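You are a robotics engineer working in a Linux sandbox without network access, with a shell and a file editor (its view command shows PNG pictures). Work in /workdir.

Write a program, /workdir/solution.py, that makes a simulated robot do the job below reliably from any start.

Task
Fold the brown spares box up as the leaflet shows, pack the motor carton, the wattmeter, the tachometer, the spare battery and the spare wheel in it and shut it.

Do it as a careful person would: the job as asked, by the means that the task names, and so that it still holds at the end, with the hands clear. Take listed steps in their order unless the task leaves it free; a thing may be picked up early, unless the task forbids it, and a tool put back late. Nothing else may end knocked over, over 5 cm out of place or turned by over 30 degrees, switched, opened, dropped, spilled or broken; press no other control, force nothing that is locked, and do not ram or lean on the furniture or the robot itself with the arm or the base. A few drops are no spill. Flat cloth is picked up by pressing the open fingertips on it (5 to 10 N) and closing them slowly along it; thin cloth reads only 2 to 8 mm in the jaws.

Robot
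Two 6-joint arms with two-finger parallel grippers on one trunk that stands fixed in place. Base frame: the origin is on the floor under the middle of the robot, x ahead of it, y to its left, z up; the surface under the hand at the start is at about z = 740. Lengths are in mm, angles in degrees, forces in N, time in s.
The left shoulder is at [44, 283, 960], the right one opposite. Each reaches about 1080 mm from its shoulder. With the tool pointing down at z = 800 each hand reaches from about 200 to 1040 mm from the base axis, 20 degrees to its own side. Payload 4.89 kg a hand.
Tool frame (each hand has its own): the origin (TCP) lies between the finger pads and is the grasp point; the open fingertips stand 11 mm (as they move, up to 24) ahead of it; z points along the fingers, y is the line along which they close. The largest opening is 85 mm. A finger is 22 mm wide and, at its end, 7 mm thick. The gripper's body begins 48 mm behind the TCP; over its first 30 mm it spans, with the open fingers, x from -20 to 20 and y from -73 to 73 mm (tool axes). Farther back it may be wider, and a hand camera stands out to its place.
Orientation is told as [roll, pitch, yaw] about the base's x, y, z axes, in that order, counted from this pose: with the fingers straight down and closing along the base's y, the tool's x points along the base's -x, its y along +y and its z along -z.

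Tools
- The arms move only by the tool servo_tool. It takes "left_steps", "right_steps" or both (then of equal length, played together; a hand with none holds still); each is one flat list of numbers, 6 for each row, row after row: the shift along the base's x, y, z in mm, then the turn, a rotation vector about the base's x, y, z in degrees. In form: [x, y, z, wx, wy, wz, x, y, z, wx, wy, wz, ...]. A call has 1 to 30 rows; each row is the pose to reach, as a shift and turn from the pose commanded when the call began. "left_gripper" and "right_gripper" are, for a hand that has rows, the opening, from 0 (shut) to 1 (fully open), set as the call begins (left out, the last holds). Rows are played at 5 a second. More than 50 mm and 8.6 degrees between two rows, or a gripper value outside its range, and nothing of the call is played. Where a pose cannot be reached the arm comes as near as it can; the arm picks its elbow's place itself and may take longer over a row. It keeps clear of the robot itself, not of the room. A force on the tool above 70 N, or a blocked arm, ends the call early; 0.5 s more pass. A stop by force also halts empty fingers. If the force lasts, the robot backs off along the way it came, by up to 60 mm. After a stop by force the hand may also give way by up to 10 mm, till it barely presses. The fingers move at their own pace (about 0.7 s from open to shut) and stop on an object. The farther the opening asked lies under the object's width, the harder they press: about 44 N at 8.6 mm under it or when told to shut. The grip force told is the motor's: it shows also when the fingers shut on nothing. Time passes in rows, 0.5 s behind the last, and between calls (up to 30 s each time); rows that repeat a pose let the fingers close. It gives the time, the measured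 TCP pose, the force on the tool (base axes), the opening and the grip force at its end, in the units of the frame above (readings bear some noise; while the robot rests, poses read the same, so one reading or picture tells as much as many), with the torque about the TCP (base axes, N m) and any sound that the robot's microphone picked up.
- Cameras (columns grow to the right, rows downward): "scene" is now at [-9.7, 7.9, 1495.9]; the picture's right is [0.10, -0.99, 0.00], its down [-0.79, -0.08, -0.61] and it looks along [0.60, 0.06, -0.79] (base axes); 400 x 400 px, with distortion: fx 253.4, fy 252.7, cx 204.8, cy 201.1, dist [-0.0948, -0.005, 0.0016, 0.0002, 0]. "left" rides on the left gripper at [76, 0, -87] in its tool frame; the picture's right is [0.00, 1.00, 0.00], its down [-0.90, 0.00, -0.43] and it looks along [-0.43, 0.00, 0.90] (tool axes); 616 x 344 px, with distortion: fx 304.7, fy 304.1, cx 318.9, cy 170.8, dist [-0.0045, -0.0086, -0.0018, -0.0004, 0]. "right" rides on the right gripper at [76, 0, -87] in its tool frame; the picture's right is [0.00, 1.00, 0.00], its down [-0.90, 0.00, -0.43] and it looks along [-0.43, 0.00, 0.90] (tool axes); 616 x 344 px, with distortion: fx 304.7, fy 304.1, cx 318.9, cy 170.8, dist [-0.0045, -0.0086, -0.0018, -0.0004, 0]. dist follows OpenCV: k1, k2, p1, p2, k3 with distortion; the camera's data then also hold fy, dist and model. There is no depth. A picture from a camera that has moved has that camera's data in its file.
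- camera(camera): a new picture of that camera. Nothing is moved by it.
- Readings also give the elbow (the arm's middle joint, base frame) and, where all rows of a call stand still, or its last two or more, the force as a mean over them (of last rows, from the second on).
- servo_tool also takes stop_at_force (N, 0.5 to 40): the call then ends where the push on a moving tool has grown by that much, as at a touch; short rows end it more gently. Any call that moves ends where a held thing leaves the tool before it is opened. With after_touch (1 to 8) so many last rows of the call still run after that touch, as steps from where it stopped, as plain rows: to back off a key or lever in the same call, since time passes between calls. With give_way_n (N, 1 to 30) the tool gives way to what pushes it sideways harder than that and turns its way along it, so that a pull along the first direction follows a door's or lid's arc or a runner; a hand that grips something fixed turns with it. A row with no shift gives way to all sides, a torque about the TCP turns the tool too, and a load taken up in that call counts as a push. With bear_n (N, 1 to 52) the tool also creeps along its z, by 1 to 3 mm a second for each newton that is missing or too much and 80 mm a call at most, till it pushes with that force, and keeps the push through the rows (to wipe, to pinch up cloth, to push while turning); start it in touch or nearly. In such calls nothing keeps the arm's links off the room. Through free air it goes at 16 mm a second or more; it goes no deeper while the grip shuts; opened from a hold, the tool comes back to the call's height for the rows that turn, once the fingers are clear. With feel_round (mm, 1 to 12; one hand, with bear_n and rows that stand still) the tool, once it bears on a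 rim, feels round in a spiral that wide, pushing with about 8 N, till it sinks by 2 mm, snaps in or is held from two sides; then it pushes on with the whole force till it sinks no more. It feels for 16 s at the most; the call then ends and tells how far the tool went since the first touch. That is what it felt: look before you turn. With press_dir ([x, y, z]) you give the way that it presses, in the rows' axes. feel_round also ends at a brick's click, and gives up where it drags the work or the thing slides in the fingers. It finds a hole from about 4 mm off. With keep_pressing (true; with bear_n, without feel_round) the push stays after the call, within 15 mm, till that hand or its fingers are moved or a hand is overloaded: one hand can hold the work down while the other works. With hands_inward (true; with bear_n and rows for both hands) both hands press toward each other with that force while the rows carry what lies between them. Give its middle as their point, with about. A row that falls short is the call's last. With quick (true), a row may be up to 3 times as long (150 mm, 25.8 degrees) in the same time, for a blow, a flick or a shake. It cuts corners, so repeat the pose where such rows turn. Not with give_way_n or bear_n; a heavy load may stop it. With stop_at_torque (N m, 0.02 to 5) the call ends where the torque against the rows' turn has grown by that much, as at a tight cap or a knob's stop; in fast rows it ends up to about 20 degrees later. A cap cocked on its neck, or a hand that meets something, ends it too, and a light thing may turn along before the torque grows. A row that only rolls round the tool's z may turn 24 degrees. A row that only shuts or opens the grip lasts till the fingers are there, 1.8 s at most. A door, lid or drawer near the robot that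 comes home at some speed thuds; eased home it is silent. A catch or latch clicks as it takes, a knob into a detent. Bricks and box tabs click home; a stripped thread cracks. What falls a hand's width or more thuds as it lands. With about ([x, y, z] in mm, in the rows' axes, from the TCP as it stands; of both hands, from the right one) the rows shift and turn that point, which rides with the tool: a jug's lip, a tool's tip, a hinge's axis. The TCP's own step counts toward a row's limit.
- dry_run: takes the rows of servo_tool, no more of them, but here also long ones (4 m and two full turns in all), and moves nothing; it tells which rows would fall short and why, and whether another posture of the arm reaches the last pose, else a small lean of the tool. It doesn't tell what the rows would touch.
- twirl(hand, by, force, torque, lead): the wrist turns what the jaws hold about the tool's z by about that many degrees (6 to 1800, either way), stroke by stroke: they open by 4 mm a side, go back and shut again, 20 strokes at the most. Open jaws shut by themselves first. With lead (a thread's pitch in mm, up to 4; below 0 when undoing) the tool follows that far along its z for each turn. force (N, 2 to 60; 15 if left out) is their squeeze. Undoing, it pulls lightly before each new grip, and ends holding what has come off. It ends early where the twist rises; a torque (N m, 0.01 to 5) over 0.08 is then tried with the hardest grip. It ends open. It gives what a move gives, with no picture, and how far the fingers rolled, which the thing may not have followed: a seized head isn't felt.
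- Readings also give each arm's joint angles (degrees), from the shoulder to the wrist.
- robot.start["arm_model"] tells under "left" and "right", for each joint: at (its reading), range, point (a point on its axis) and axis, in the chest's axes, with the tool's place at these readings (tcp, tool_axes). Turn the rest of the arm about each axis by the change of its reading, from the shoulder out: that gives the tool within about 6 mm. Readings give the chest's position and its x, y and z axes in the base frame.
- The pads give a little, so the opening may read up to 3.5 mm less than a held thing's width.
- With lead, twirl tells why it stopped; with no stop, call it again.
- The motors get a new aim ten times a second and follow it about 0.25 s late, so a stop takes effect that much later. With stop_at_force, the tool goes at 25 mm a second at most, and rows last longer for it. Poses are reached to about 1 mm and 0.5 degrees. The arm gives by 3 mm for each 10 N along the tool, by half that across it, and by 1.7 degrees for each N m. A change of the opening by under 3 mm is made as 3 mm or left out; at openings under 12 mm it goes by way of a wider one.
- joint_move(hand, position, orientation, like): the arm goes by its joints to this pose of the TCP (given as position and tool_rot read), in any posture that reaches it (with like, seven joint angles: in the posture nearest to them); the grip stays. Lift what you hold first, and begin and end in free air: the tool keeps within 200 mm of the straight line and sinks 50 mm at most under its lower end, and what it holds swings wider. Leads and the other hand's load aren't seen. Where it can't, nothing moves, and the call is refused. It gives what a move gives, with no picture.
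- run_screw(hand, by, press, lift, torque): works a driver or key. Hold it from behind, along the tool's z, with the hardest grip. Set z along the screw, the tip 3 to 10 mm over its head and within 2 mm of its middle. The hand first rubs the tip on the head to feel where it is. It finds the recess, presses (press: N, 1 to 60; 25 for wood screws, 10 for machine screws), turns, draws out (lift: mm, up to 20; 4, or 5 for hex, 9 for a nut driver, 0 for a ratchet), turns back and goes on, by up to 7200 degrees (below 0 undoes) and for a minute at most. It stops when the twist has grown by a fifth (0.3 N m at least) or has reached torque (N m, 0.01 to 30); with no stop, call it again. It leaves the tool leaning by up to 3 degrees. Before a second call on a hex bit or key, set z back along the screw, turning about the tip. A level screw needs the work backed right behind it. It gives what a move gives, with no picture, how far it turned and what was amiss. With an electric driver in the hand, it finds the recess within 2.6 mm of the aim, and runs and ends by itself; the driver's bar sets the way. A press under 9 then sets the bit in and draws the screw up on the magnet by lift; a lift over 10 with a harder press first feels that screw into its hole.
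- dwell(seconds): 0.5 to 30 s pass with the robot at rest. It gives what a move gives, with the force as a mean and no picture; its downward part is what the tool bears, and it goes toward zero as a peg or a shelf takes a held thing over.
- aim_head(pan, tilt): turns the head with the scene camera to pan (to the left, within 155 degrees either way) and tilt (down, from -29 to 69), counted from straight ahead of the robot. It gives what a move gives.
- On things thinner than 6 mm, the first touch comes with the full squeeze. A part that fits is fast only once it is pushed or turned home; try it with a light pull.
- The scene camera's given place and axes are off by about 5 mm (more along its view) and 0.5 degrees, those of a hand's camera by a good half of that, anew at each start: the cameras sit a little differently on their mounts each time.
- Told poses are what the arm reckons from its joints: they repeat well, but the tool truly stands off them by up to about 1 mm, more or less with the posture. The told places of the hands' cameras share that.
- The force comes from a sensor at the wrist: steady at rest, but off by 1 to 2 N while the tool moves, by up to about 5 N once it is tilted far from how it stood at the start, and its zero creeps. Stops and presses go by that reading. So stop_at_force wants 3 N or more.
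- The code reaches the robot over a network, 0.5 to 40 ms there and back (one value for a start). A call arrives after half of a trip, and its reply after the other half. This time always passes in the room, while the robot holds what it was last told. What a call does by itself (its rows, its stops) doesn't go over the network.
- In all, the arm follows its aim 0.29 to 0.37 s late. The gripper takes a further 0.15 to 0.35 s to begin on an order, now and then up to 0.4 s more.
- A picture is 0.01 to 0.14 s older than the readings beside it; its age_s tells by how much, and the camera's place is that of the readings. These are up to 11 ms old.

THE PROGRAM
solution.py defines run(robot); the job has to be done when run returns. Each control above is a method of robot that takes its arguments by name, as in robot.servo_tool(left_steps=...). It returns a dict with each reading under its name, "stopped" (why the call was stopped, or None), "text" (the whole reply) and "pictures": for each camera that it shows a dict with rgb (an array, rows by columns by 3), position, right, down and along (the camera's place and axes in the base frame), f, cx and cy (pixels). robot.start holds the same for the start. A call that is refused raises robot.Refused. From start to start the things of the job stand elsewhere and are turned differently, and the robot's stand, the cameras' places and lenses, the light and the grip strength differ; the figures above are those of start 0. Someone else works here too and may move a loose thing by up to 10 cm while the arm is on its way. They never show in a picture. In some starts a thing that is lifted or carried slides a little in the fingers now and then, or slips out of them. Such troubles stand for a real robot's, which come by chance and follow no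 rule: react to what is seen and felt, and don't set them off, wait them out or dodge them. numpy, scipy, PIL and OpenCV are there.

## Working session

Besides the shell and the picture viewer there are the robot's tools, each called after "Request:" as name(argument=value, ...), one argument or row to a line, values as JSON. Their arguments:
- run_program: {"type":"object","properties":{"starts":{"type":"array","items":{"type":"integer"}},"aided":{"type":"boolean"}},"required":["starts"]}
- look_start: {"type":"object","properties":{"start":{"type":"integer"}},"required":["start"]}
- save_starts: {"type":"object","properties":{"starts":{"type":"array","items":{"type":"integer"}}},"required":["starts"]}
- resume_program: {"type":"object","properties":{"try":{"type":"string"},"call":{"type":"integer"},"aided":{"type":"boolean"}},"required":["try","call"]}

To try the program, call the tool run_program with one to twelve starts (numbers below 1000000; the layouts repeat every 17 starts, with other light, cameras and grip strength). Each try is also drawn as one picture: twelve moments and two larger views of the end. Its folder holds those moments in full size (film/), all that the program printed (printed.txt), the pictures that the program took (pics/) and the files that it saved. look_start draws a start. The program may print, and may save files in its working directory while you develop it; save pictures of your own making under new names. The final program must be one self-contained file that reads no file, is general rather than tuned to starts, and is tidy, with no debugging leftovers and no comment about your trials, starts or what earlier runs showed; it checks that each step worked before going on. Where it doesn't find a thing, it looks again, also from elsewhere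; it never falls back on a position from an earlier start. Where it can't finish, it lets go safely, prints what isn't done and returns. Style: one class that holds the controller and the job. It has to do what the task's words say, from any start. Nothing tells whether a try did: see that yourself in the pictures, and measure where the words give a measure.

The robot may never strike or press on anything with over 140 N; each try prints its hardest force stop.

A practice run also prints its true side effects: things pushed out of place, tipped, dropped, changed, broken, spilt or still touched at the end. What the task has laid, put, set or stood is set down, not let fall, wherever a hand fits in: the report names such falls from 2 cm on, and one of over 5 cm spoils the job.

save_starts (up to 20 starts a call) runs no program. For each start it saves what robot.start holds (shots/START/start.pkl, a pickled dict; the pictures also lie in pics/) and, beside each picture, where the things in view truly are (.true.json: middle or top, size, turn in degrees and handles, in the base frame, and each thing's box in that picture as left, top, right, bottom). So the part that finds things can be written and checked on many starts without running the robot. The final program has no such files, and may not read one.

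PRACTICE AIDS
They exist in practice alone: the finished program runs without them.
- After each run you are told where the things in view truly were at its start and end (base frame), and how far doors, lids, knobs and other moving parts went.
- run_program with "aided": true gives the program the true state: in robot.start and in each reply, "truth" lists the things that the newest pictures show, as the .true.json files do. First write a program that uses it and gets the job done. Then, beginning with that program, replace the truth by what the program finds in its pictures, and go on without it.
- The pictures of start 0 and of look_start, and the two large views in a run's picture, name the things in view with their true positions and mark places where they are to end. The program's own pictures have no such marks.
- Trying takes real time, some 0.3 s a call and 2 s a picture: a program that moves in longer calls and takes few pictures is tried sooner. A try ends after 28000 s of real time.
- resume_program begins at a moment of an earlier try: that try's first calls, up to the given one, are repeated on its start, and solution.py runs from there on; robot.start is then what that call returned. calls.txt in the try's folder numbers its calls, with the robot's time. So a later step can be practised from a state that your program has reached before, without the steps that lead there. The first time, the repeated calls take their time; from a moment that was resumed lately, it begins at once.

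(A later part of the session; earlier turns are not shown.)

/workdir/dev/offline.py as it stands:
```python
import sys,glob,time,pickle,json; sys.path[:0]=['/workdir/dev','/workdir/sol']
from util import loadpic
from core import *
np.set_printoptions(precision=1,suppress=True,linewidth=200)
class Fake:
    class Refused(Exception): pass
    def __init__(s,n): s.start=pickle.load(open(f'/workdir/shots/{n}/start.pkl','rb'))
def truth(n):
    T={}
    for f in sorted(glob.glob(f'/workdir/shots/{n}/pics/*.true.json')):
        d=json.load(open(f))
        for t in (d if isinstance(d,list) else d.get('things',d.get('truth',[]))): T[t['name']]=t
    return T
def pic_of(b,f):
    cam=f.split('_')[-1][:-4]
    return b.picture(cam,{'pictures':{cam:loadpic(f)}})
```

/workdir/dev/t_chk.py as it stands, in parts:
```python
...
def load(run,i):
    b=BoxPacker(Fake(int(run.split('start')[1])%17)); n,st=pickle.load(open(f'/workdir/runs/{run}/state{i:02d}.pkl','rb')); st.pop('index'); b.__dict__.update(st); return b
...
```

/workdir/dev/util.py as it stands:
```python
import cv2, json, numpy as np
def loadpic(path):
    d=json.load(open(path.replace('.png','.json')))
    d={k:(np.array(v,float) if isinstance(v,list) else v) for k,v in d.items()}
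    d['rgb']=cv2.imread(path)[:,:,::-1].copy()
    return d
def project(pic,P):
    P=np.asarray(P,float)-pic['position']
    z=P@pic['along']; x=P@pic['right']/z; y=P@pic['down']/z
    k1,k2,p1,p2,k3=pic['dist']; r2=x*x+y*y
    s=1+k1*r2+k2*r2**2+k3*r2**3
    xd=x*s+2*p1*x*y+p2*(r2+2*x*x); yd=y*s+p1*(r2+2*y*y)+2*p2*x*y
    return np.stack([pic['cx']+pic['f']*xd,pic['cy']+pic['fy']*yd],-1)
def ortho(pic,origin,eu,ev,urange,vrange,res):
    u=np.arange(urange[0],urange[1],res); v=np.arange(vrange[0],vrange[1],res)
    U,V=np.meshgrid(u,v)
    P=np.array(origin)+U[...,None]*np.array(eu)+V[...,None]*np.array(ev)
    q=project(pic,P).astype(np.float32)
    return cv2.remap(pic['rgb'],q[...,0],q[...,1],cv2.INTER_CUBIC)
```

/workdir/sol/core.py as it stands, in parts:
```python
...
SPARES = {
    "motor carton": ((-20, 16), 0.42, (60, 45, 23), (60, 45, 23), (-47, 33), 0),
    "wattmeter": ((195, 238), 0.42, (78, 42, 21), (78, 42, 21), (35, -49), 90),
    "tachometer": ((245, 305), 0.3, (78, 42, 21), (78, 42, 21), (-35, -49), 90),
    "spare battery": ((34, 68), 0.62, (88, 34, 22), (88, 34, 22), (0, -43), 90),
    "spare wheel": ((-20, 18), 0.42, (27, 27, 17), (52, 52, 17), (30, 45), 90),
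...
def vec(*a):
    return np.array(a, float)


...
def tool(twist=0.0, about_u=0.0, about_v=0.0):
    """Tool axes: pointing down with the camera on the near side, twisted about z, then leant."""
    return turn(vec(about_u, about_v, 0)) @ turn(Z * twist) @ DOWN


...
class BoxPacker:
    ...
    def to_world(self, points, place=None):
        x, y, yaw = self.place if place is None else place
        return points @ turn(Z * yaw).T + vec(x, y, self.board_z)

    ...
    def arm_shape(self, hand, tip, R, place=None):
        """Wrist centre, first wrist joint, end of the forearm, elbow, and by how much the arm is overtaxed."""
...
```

View /workdir/pics/m.png

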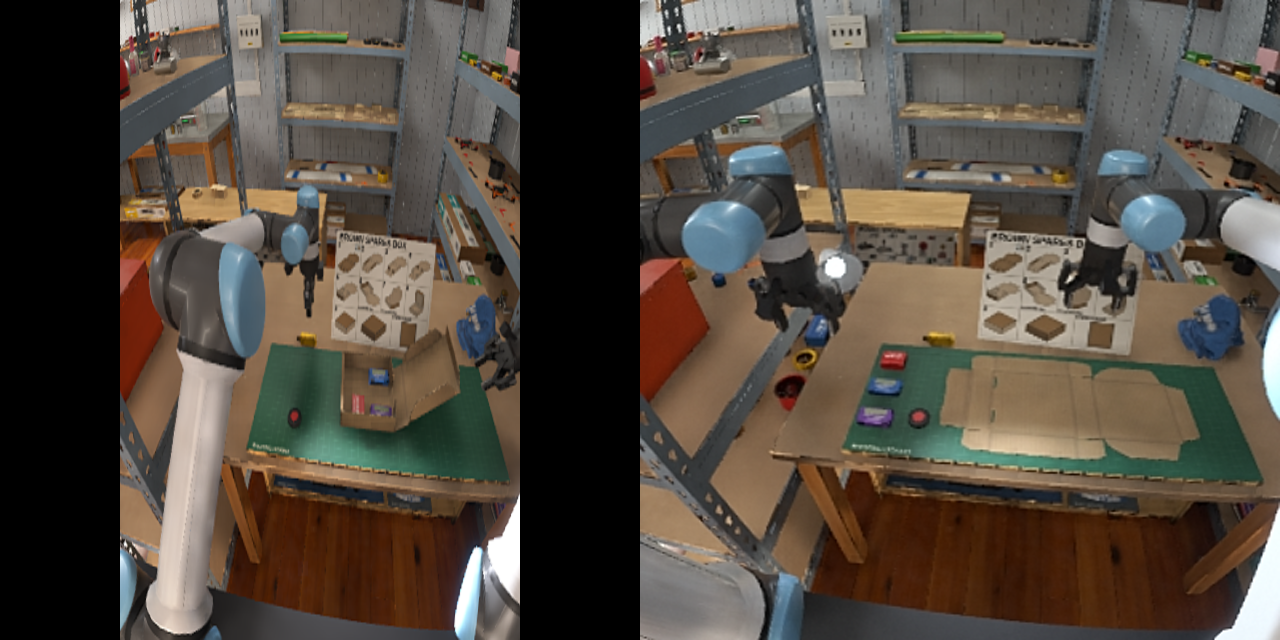

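```bash
cd /workdir && tail -22 runs/042_start14/calls.txt | cut -c1-160; grep -c . runs/042_start14/calls.txt; grep "leant" runs/04[2-9]*/log.txt runs/039*/log.txt | cut -c1-260; python3 - <<'E'
import sys; sys.path.insert(0,'dev')
exec(open('dev/offline.py').read())
for n in (14,0,5,16):
    T=truth(n); print(n,[(k,t['centre'],t.get('size'),t.get('yaw')) for k,t in T.items() if 'brown' not in k and k not in SPARES])
b=BoxPacker(Fake(14)); n,st=pickle.load(open('runs/042_start14/state18.pkl','rb')); st.pop('index'); b.__dict__.update(st)
print(b.place,b.shoulder)
for z in (80,48):
  print([b.to_world(x) for x in b.arm_shape('left',vec(180,252,z),tool(-90))[:4]])
E
```

```text
279 646.2 s servo_tool
280 646.2 s camera
281 649.6 s servo_tool
282 651.3 s servo_tool
283 655.1 s servo_tool
284 656.4 s servo_tool
285 659.5 s servo_tool
286 659.6 s camera
287 661.9 s servo_tool
288 664.3 s servo_tool
289 665.6 s servo_tool
290 667.0 s servo_tool
291 669.3 s servo_tool
292 669.3 s camera
293 671.7 s servo_tool
294 674.1 s servo_tool
295 675.4 s servo_tool
296 677.5 s servo_tool
297 677.6 s camera
298 679.9 s servo_tool
299 682.3 s servo_tool
300 683.6 s servo_tool
300
runs/042_start14/log.txt:289 664.3 pick_spare     L tip[175.  237.9  48.5] F[ 0.7  0.1 -0.7] o54.3 the left forearm leant on something, up to 56 N stopped in row 5 (left hand): the arm was blocked (forearm on something outside); the commanded pose is now th | 
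runs/042_start14/log.txt:295 674.1 pick_spare     L tip[175.3 236.8  46.9] F[ 0.8  0.8 -1.2] o54.3 the left forearm leant on something, up to 68 N stopped in row 5 (left hand): the arm was blocked (forearm on something outside); the commanded pose is now th | 
runs/042_start14/log.txt:300 682.3 pick_spare     L tip[175.  236.6  47. ] F[ 0.6  0.3 -0.8] o54.3 the left forearm leant on something, up to 68 N stopped in row 5 (left hand): the arm was blocked; the commanded pose is now the measured one | err[-0.3  0.9 -0.
14 [('packing board', [623.0, -123.0, 747.0], [900.0, 340.0, 15.0], -90.0), ('spares box leaflet', [937.0, -146.0, 873.0], [420.0, 193.0, 265.0], -93.0)]
0 [('packing board', [634.0, -155.0, 747.0], [900.0, 340.0, 15.0], -90.0)]
5 [('packing board', [671.0, 15.0, 747.0], [900.0, 340.0, 15.0], -90.0)]
16 [('packing board', [437.0, -605.0, 747.0], [900.0, 340.0, 15.0], -135.0)]
[643.7 -85.1   0.9] {'left': array([ 59.8, 420. , 959.7]), 'right': array([  59.8, -420. ,  959.7])}
[array([ 819.6,  169.9, 1101. ]), array([ 720.7,  184.8, 1101. ]), array([ 739.6,  310.4, 1101. ]), array([ 372.1,  369.2, 1236.1])]
[array([ 819.6,  169.9, 1069. ]), array([ 720.7,  184.8, 1069. ]), array([ 739.6,  310.4, 1069. ]), array([ 380.5,  367.9, 1225.9])]
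```

Request:
look_start(
  start=14,
)

```text
time_s: 0.0
left_position: [494.2, 337.1, 1063.5]
left_tool_rot: [0.0, 0.0, 0.0]
left_contact_force: [0.0, 0.0, 0.0]
left_torque: [0.0, 0.0, 0.0]
left_opening: 85.1
left_grasp_force: 0.1
left_joint angles: [-6.8, -8.6, 0.0, 109.6, 101.0, 90.0, -6.8]
left_elbow: [-2.0, 404.8, 1380.0]
right_position: [671.7, -171.6, 1022.0]
right_tool_rot: [0.0, 0.0, 0.0]
right_contact_force: [0.0, 0.0, 0.0]
right_torque: [0.0, 0.0, 0.0]
right_opening: 85.1
right_grasp_force: 0.1
right_joint angles: [10.4, 22.8, 0.0, 80.2, 102.9, 90.0, 10.4]
right_elbow: [219.9, -383.1, 1351.9]
chest position: [-0.2, -0.0, 959.7]
chest axes: [[1.0, -0.0004, 0.0], [0.0004, 1.0, 0.0], [0.0, 0.0, 1.0]]
head pan, tilt: [6.5, 39.4]
pictures: runs/043_start14/pics/000_scene.png, runs/043_start14/pics/000_right.png, runs/043_start14/pics/000_left.png
```

```bash
cd /workdir && wc -l sol/core.py && sed -n 1,420p sol/core.py
```

```text
1296 sol/core.py
"""Folds the spares box as its leaflet shows, packs five spares into it and shuts it.

Work is done in the box frame: origin under the middle of the base, u across the blank
(away from the robot), v along it (from the lid to the front wall), z up. A hand's pose is
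(tip, R): the point where the shut fingertips end, and the tool's axes as columns.
Lengths are in mm, angles in degrees, forces in N.
"""
import itertools
import re

import cv2
import numpy as np
from scipy.optimize import least_squares
from scipy.spatial.distance import cdist
from scipy.spatial.transform import Rotation

U, V, Z = np.eye(3)
HANDS = ("left", "right")
OTHER = {"left": "right", "right": "left"}
SIDE_OF = {"left": 1, "right": -1}
DOWN = np.diag([-1.0, 1.0, -1.0])
TIP = 24.0              # from the TCP to the ends of the shut fingers
PAD = 11.0              # half the width of a finger
FULL = 85.0             # widest opening
TABLE_Z = 740.0
BOARD = 15.0            # thickness of the packing board
CARD = 3.0
RIM = 55.0              # height of the finished walls
PITCH = 47.0            # lean at which the palm reaches a wall's top before the fingers reach the base


def mirrored(half):
    return half + [(-u, v) for u, v in reversed(half)]


def flipped(outline, su, sv=1):
    return [(su * u, sv * v) for u, v in outline]


SIDE = [(91.5, -94.5), (145.5, -94.5), (145.5, 94.5), (91.5, 94.5)]
EAR = [(95, 94.5), (143.7, 94.5), (143.7, 134), (133.7, 154), (95, 154)]
WING = [(88, -157), (101, -161.5), (112, -171.5), (122, -185), (133, -207), (133, -310.5), (88, -327)]
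# name: (parent, point on the crease, way from the crease to the free edge, outline on the flat blank)
PANELS = {
    "base": (None, (0, 0), (0, 1), mirrored([(91.5, -96.5), (91.5, 96.5)])),
    "near side": ("base", (-91.5, 0), (-1, 0), flipped(SIDE, -1)),
    "far side": ("base", (91.5, 0), (1, 0), SIDE),
    "near front ear": ("near side", (0, 94.5), (0, 1), flipped(EAR, -1)),
    "far front ear": ("far side", (0, 94.5), (0, 1), EAR),
    "near back ear": ("near side", (0, -94.5), (0, -1), flipped(EAR, -1, -1)),
    "far back ear": ("far side", (0, -94.5), (0, -1), flipped(EAR, 1, -1)),
    "front wall": ("base", (0, 96.5), (0, 1), mirrored([(93, 96.5), (93, 150)])),
    "wall top": ("front wall", (0, 150), (0, 1), mirrored([(89, 150), (89, 156)])),
    "inner wall": ("wall top", (0, 156), (0, 1), mirrored(
        [(89, 156), (87.3, 208.6), (68, 208.6), (66, 211.6), (35, 211.6), (33, 208.6)])),
    "back wall": ("base", (0, -96.5), (0, -1), mirrored([(91.5, -150), (91.5, -96.5)])),
    "lid": ("back wall", (0, -150), (0, -1), mirrored([(88.3, -333.8), (88.3, -150)])),
    "near wing": ("lid", (-88, 0), (-1, 0), flipped(WING, -1)),
    "far wing": ("lid", (88, 0), (1, 0), WING),
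    "flap": ("lid", (0, -333.4), (0, -1), mirrored([(70.7, -378.5), (82.7, -333.4)])),
}
# name: (range of hue, least saturation, size of the coloured part, size, berth in the box, way of its length there)
SPARES = {
    "motor carton": ((-20, 16), 0.42, (60, 45, 23), (60, 45, 23), (-47, 33), 0),
    "wattmeter": ((195, 238), 0.42, (78, 42, 21), (78, 42, 21), (35, -49), 90),
    "tachometer": ((245, 305), 0.3, (78, 42, 21), (78, 42, 21), (-35, -49), 90),
    "spare battery": ((34, 68), 0.62, (88, 34, 22), (88, 34, 22), (0, -43), 90),
    "spare wheel": ((-20, 18), 0.42, (27, 27, 17), (52, 52, 17), (30, 45), 90),
}
# where a hand looks into the folded tray from: tip and twist
TRAY_VIEWS = [((0, 70, 170), -90), ((-20, 20, 230), -90), ((-30, 0, 230), 0)]


def vec(*a):
    return np.array(a, float)


def unit(a):
    return a / np.maximum(np.linalg.norm(a, axis=-1, keepdims=True), 1e-9)


def cos(deg):
    return np.cos(np.radians(deg))


def sin(deg):
    return np.sin(np.radians(deg))


def wrap(deg, period=360):
    return (deg + period / 2) % period - period / 2


def turn(rotvec_deg):
    return Rotation.from_rotvec(rotvec_deg, degrees=True).as_matrix()


def rotvec(R):
    return Rotation.from_matrix(R).as_rotvec(degrees=True)


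def tool(twist=0.0, about_u=0.0, about_v=0.0):
    """Tool axes: pointing down with the camera on the near side, twisted about z, then leant."""
    return turn(vec(about_u, about_v, 0)) @ turn(Z * twist) @ DOWN


def tool_angles(R):
    axis = np.cross(-Z, R[:, 2])
    lean = unit(axis) * np.degrees(np.arctan2(np.linalg.norm(axis), -R[2, 2]))
    x = turn(-lean) @ R[:, 0]
    return vec(wrap(np.degrees(np.arctan2(-x[1], -x[0])) + 45) - 45, lean[0], lean[1])


def holding(point, R, local):
    """The pose that puts a point of the hand (tool axes, from the tip) on a point in space."""
    return point - R @ local, R


def finger_end(opening):
    """Where the fingers end along the tool's z, from the tip: they draw back as they open."""
    return np.sqrt(57.5 ** 2 - (opening / 2 - 5.7) ** 2) - 57.2


class BoxPacker:
    def __init__(self, robot):
        self.robot = robot
        self.state = robot.start
        self.shoulder = {h: vec(*self.state["chest position"]) + self.state["arm_model"][h]["point"][0]
                         for h in HANDS}
        self.command = {h: self.measured(h) for h in HANDS}
        self.home = dict(self.command)
        self.pinning = None                         # the hand that holds the card down
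        self.carrying = None                        # the hand that holds a spare, and where it took it
        self.clicks = 0
        self.mount = {camera: np.zeros(6) for camera in HANDS + ("scene",)}
        self.board_z = TABLE_Z + BOARD
        self.board = None                           # middle and yaw, half extents
        self.place = vec(0, 0, 0)                   # x, y and yaw of the box frame
        self.angles = dict.fromkeys(PANELS, 0.0)    # how far each crease is folded
        self.slack = {}                             # how unsure those angles are
        self.spares = {}                            # x, y and yaw of each spare
        self.front_hand = "left"

    # ------------------------------------------------------------------ frames

    def to_world(self, points, place=None):
        x, y, yaw = self.place if place is None else place
        return points @ turn(Z * yaw).T + vec(x, y, self.board_z)

    def to_box(self, points, place=None):
        x, y, yaw = self.place if place is None else place
        return (points - vec(x, y, self.board_z)) @ turn(Z * yaw)

    def measured(self, hand):
        R = Rotation.from_euler("xyz", self.state[hand + "_tool_rot"], degrees=True).as_matrix()
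        return vec(*self.state[hand + "_position"]), R @ DOWN

    def pose_of(self, tcp, R):
        return self.to_box(tcp + TIP * R[:, 2]), turn(-Z * self.place[2]) @ R

    def tcp_of(self, tip, R):
        R = turn(Z * self.place[2]) @ R
        return self.to_world(tip) - TIP * R[:, 2], R

    def aim(self, hand):
        return self.pose_of(*self.command[hand])

    def tip(self, hand):
        return self.pose_of(*self.measured(hand))[0]

    def force(self, hand):
        return vec(*self.state[hand + "_contact_force"]) @ turn(Z * self.place[2])

    def opening(self, hand):
        return self.state[hand + "_opening"]

    def board_margin(self, points):
        """How far inside the board's edge these world points lie."""
        middle, half = self.board
        return (half - np.abs(self.to_box(points, middle)[..., :2])).min(-1)

    # ------------------------------------------------------------------ shapes and clearances

    @staticmethod
    def panel_frames(angles):
        frames = {}
        for name, (parent, crease, out, _) in PANELS.items():
            R, t = frames.get(parent, (np.eye(3), np.zeros(3)))
            fold = turn(vec(out[1], -out[0], 0) * angles[name])
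            crease = vec(*crease, CARD / 2)
            frames[name] = R @ fold, t + R @ (crease - fold @ crease)
        return frames

    def box_balls(self, **changes):
        """The raised parts of the box as small balls (u, v, z, radius)."""
        angles = dict(self.angles, **{name.replace("_", " "): a for name, a in changes.items()})
        points = []
        for name, (R, t) in self.panel_frames(angles).items():
            low, high = np.min(PANELS[name][3], 0), np.max(PANELS[name][3], 0)
            grid = [np.linspace(a, b, int((b - a) / 14) + 2) for a, b in zip(low, high)]
            points.append(np.array(list(itertools.product(*grid, [CARD / 2]))) @ R.T + t)
        points = np.concatenate(points)
        points = np.r_[points[points[:, 2] > 12], [vec(0, 0, -500)]]
        return np.c_[points, np.full(len(points), CARD / 2)]

    def arm_shape(self, hand, tip, R, place=None):
        """Wrist centre, first wrist joint, end of the forearm, elbow, and by how much the arm is overtaxed."""
        shoulder = self.to_box(self.shoulder[hand], place)
        wrist = tip - 266 * R[..., 2]
        away = wrist - shoulder
        radius = np.hypot(away[..., 0], away[..., 1])
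        bearing = np.arctan2(away[..., 1], away[..., 0]) + SIDE_OF[hand] * np.arcsin(np.minimum(134 / radius, 1))
        across = np.stack([-np.sin(bearing), np.cos(bearing), 0 * bearing], -1)
        link = unit(np.cross(R[..., 2], across))
        joint = wrist - 100 * link
        forearm = joint + SIDE_OF[hand] * 127 * across
        stretch = np.linalg.norm(forearm - shoulder, axis=-1, keepdims=True)
        along = unit(forearm - shoulder)
        rise = np.sqrt(np.maximum(408 ** 2 - (stretch / 2) ** 2, 0))
        elbow = shoulder + along * stretch * 0.52 + np.cross(along, across) * rise
        roll = np.degrees(np.arccos(np.clip(-(R[..., 0] * link).sum(-1), -1, 1)))
        strain = np.maximum.reduce([stretch[..., 0] - 800, 260 - radius, 3 * (roll - 160)])
        return wrist, joint, forearm, elbow, strain

    def strain(self, hand, poses, place=None):
        tips, axes = map(np.array, zip(*poses))
        return self.arm_shape(hand, tips, axes, place)[-1].max()

    def hand_balls(self, hand, poses, opening):
        """The gripper, its camera and the wrist at these poses as balls (u, v, z, radius)."""
        w = opening / 2
        fingers = [(0, w + 2, -12, 12), (0, w + 2, -30, 13), (0, 0.9 * w + 12, -52, 16),
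                   (0, 0.5 * w + 30, -68, 19), (0, 0.15 * w + 43, -88, 25)]
        local = np.array(fingers + [(x, -y, z, r) for x, y, z, r in fingers] + [
            (0, 0, -90, 25), (0, 0, -130, 40), (0, 0, -170, 42), (0, 0, -210, 45),
            (78, 0, -126, 29), (48, 0, -135, 22), (-36, 0, -126, 24)], float)
        tips, axes = map(np.array, zip(*poses))
        wrist, joint, forearm, elbow, _ = self.arm_shape(hand, tips, axes)
        arm = [wrist, joint, (joint + forearm) / 2] + [forearm + k * (elbow - forearm) for k in (0, 0.25, 0.5, 0.75)]
        centres = np.concatenate([tips[:, None] + local[:, :3] @ axes.transpose(0, 2, 1), np.stack(arm, 1)], 1)
        radii = np.tile(np.r_[local[:, 3], [60] * len(arm)], len(tips))
        return np.c_[centres.reshape(-1, 3), radii]

    @staticmethod
    def gap(a, b):
        return (cdist(a[:, :3], b[:, :3]) - a[:, 3:] - b[:, 3]).min()

    # ------------------------------------------------------------------ motion

    @staticmethod
    def between(poses, step, spin):
        marks = [np.r_[tip, tool_angles(R)] for tip, R in poses]
        rows = []
        for a, b in zip(marks, marks[1:]):
            d = b - a
            count = max(1, np.linalg.norm(d[:3]) / step, (abs(d[3]) + np.linalg.norm(d[4:])) / spin)
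            rows += list(np.linspace(a, b, int(np.ceil(count - 1e-6)) + 1)[1:])
        return [(row[:3], tool(*row[3:])) for row in rows]

    def move(self, hand, path, opening=None, step=40, spin=8, hold=0, **options):
        """Runs the hand through these poses. Tells whether a touch or a lost spare ended it early."""
        poses = self.between([self.aim(hand)] + path, step, spin)
        poses += poses[-1:] * hold
        if opening is not None:
            options[hand + "_gripper"] = float(np.clip(opening / FULL, 0, 1))
        while poses:
            p0, R0 = self.command[hand]
            rows = []
            for pose in poses[:30]:
                p, R = self.tcp_of(*pose)
                rows.append(np.r_[p - p0, rotvec(R @ R0.T)])
                if np.linalg.norm(rows[-1][3:]) > 160:
                    break
            self.state = self.robot.servo_tool(**{hand + "_steps": np.round(rows, 3).ravel().tolist()}, **options)
            self.command[hand] = p, R
            self.clicks += (self.state.get("heard") or "").count("click")
            stopped = self.state["stopped"] or ""
            if stopped or "bear_n" in options:
                self.take_stock(hand)
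            if "left the tool" in stopped and not self.carrying:
                row = re.search(r"row (\d+)", stopped)
                poses = poses[min(int(row[1]) if row else 1, len(poses) - 1):]
                poses = self.between([self.aim(hand), poses[0]], step, spin) + poses[1:]
            elif "left the tool" in stopped or (stopped and "stop_at_force" in options):
                return True
            elif stopped:
                raise RuntimeError(f"the {hand} hand was {stopped}")
            else:
                poses = poses[len(rows):]
        return False

    def take_stock(self, hand):
        """Counts further moves from where the hand truly stands."""
        (p, R), told = self.measured(hand), self.command[hand][1]
        self.command[hand] = p, told if np.linalg.norm(rotvec(R @ told.T)) < 2.5 else R

    def stay(self, hand, opening=None, hold=3, **options):
        return self.move(hand, [self.aim(hand)], opening, hold=hold, **options)

    def shift(self, hand, by, opening=None):
        """Steps clear of what the hand has touched."""
        tip, R = self.aim(hand)
        self.move(hand, [(tip + by, R)], opening, hold=1)
        self.command[hand] = self.measured(hand)

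    def route(self, hand, pose, opening, height):
        """Up, across and down, as low as clears the box."""
        (a, Ra), (b, Rb) = self.aim(hand), pose
        box = self.box_balls()
        for z in np.arange(height, 330, 30):
            path = [(vec(*a[:2], max(a[2], z)), Ra), (vec(*b[:2], max(b[2], z)), Rb)]
            if self.gap(self.hand_balls(hand, self.between(path, 25, 15), opening), box) > 8:
                break
        return path + [pose]

    def travel(self, hand, pose, opening=None, height=85):
        """A move through free air, with the other hand sent out of the way if need be."""
        width = self.opening(hand) if opening is None else opening
        path = self.route(hand, pose, max(width, self.opening(hand)), height)
        self.make_room(hand, self.between([self.aim(hand)] + path, 40, 20), width)
        if self.move(hand, path, opening, step=45, hold=2):
            return True
        if np.linalg.norm(self.tip(hand) - pose[0]) > 8:
            self.command[hand] = self.measured(hand)
            raise RuntimeError(f"the {hand} hand fell short of its goal")
        self.take_stock(hand)
        return False

    def make_room(self, hand, poses, opening):
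        other = OTHER[hand]
        needed = self.hand_balls(hand, poses, opening)

        def room(pose):
            return self.gap(needed, self.hand_balls(other, [pose], self.opening(other)))

        if self.pinning:
            if room(self.aim(other)) < 0:
                raise RuntimeError("the hands would meet")
        elif room(self.aim(other)) < 30:
            home = self.pose_of(*self.home[other])
            parks = [(vec(-60, SIDE_OF[other] * v, 170), DOWN) for v in (260, 340, 420, 520)]
            parks += [(self.to_box(self.shoulder[other] + vec(x, 0, 60)), home[1]) for x in (450, 330)]
            parks = [pose for pose in parks if self.strain(other, [pose]) <= 0]
            park = max(parks, key=lambda pose: min(room(pose), 70))
            self.move(other, self.route(other, park, self.opening(other), 120), step=45, hold=1)
            self.command[other] = self.measured(other)

    def plan_pin(self, hand, spot, region, work, box, lean=20):
        """A pose near this spot from which the hand can hold the card down clear of the other hand's work."""
        (u0, u1), (v0, v1) = region
        spots = [spot] + [vec(u, v, spot[2]) for u in np.linspace(u0, u1, 5) for v in np.linspace(v0, v1, 5)]
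        options = []
        for tilt, swing, twist in itertools.product((lean, 10, 30, 40, 50), range(-135, 136, 15), (0, 90, -90, 45, -45)):
            axis = turn(Z * swing) @ U * -SIDE_OF[hand]
            R = tool(twist, *(axis * tilt)[:2])
            rest = PAD * abs(R[2, 0]) + 7 * abs(R[2, 1])
            awkward = abs(tilt - lean) / 8 + abs(swing) / 45 + abs(twist) / 60
            options += [(awkward + np.linalg.norm(p - spot) / 20, p + Z * rest, R) for p in spots]
        costs, tips, axes = map(np.array, zip(*options))
        strains = self.arm_shape(hand, tips, axes)[-1]
        costs += np.maximum(strains + 20, 0) / 10
        best, least = None, np.inf
        for i in np.argsort(costs):
            if costs[i] >= least:
                break
            if strains[i] > 8:
                continue
            balls = self.hand_balls(hand, [(tips[i], axes[i]), (tips[i] + 60 * Z, axes[i])], 0)
            high = balls[balls[:, 3] > 15]
            clear = min(self.gap(balls, work) - 6, self.gap(balls, box), (high[:, 2] - high[:, 3]).min() - spot[2] - 4)
            cost = costs[i] + max(10 - clear, 0) / 2
            if clear > 1 and cost < least:
                best, least = (tips[i], axes[i]), cost
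        if best is None:
            raise RuntimeError("there is no room to hold the card down")
        return best

    def pin(self, hand, pose, force):
        """Holds the card down with the shut fingers till unpin."""
        tip, R = pose
        self.pinning = hand
        self.travel(hand, (tip + 7 * Z, R), 0)
        self.stay(hand, hold=5, bear_n=force, keep_pressing=True, press_dir=[0, 0, -1])
        if self.force(hand)[2] < force / 2 or abs(self.tip(hand)[2] - tip[2]) > 8:
            raise RuntimeError("the holding hand did not come to rest on the card")

    def unpin(self):
        if self.pinning:
            hand, self.pinning = self.pinning, None
            self.shift(hand, 95 * Z)

    # ------------------------------------------------------------------ pictures

    def picture(self, camera, reply=None):
        pic = dict((reply or self.robot.camera(camera=camera))["pictures"][camera], camera=camera)
        rgb = cv2.GaussianBlur(pic["rgb"].astype(np.float32), (0, 0), 0.7)
        r, g, b = cv2.split(rgb)
        pic["red"] = r
        pic["hsv"] = cv2.cvtColor(rgb / 255, cv2.COLOR_RGB2HSV)
        pic["green"] = ((g > 1.15 * r + 3) & (g > 0.95 * b)).astype(np.float32)
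        pic["card"] = ((r > 0.98 * g) & (r < 1.6 * g) & (g > 1.08 * b) & (b > 0.3 * r) & (r > 40)).astype(np.float32)
        return pic

    def picture_from(self, hand, tip, *angles):
        self.travel(hand, (vec(*tip), tool(*angles)), FULL)
        return self.picture(hand)

    def camera_pose(self, pic, mounts=None):
        mount = (mounts or self.mount)[pic["camera"]]
        axes = np.column_stack([pic["right"], pic["down"], pic["along"]])
        return pic["position"] + axes @ mount[:3], axes @ turn(mount[3:])

    def project(self, pic, points, mounts=None):
        eye, axes = self.camera_pose(pic, mounts)
        p = (points - eye) @ axes
        depth = np.maximum(p[..., 2], 1.0)
        x, y = p[..., 0] / depth, p[..., 1] / depth
        k1, k2, p1, p2, k3 = pic["dist"]
        r2 = np.minimum(x * x + y * y, 2.0)
        s = 1 + r2 * (k1 + r2 * (k2 + r2 * k3))
```

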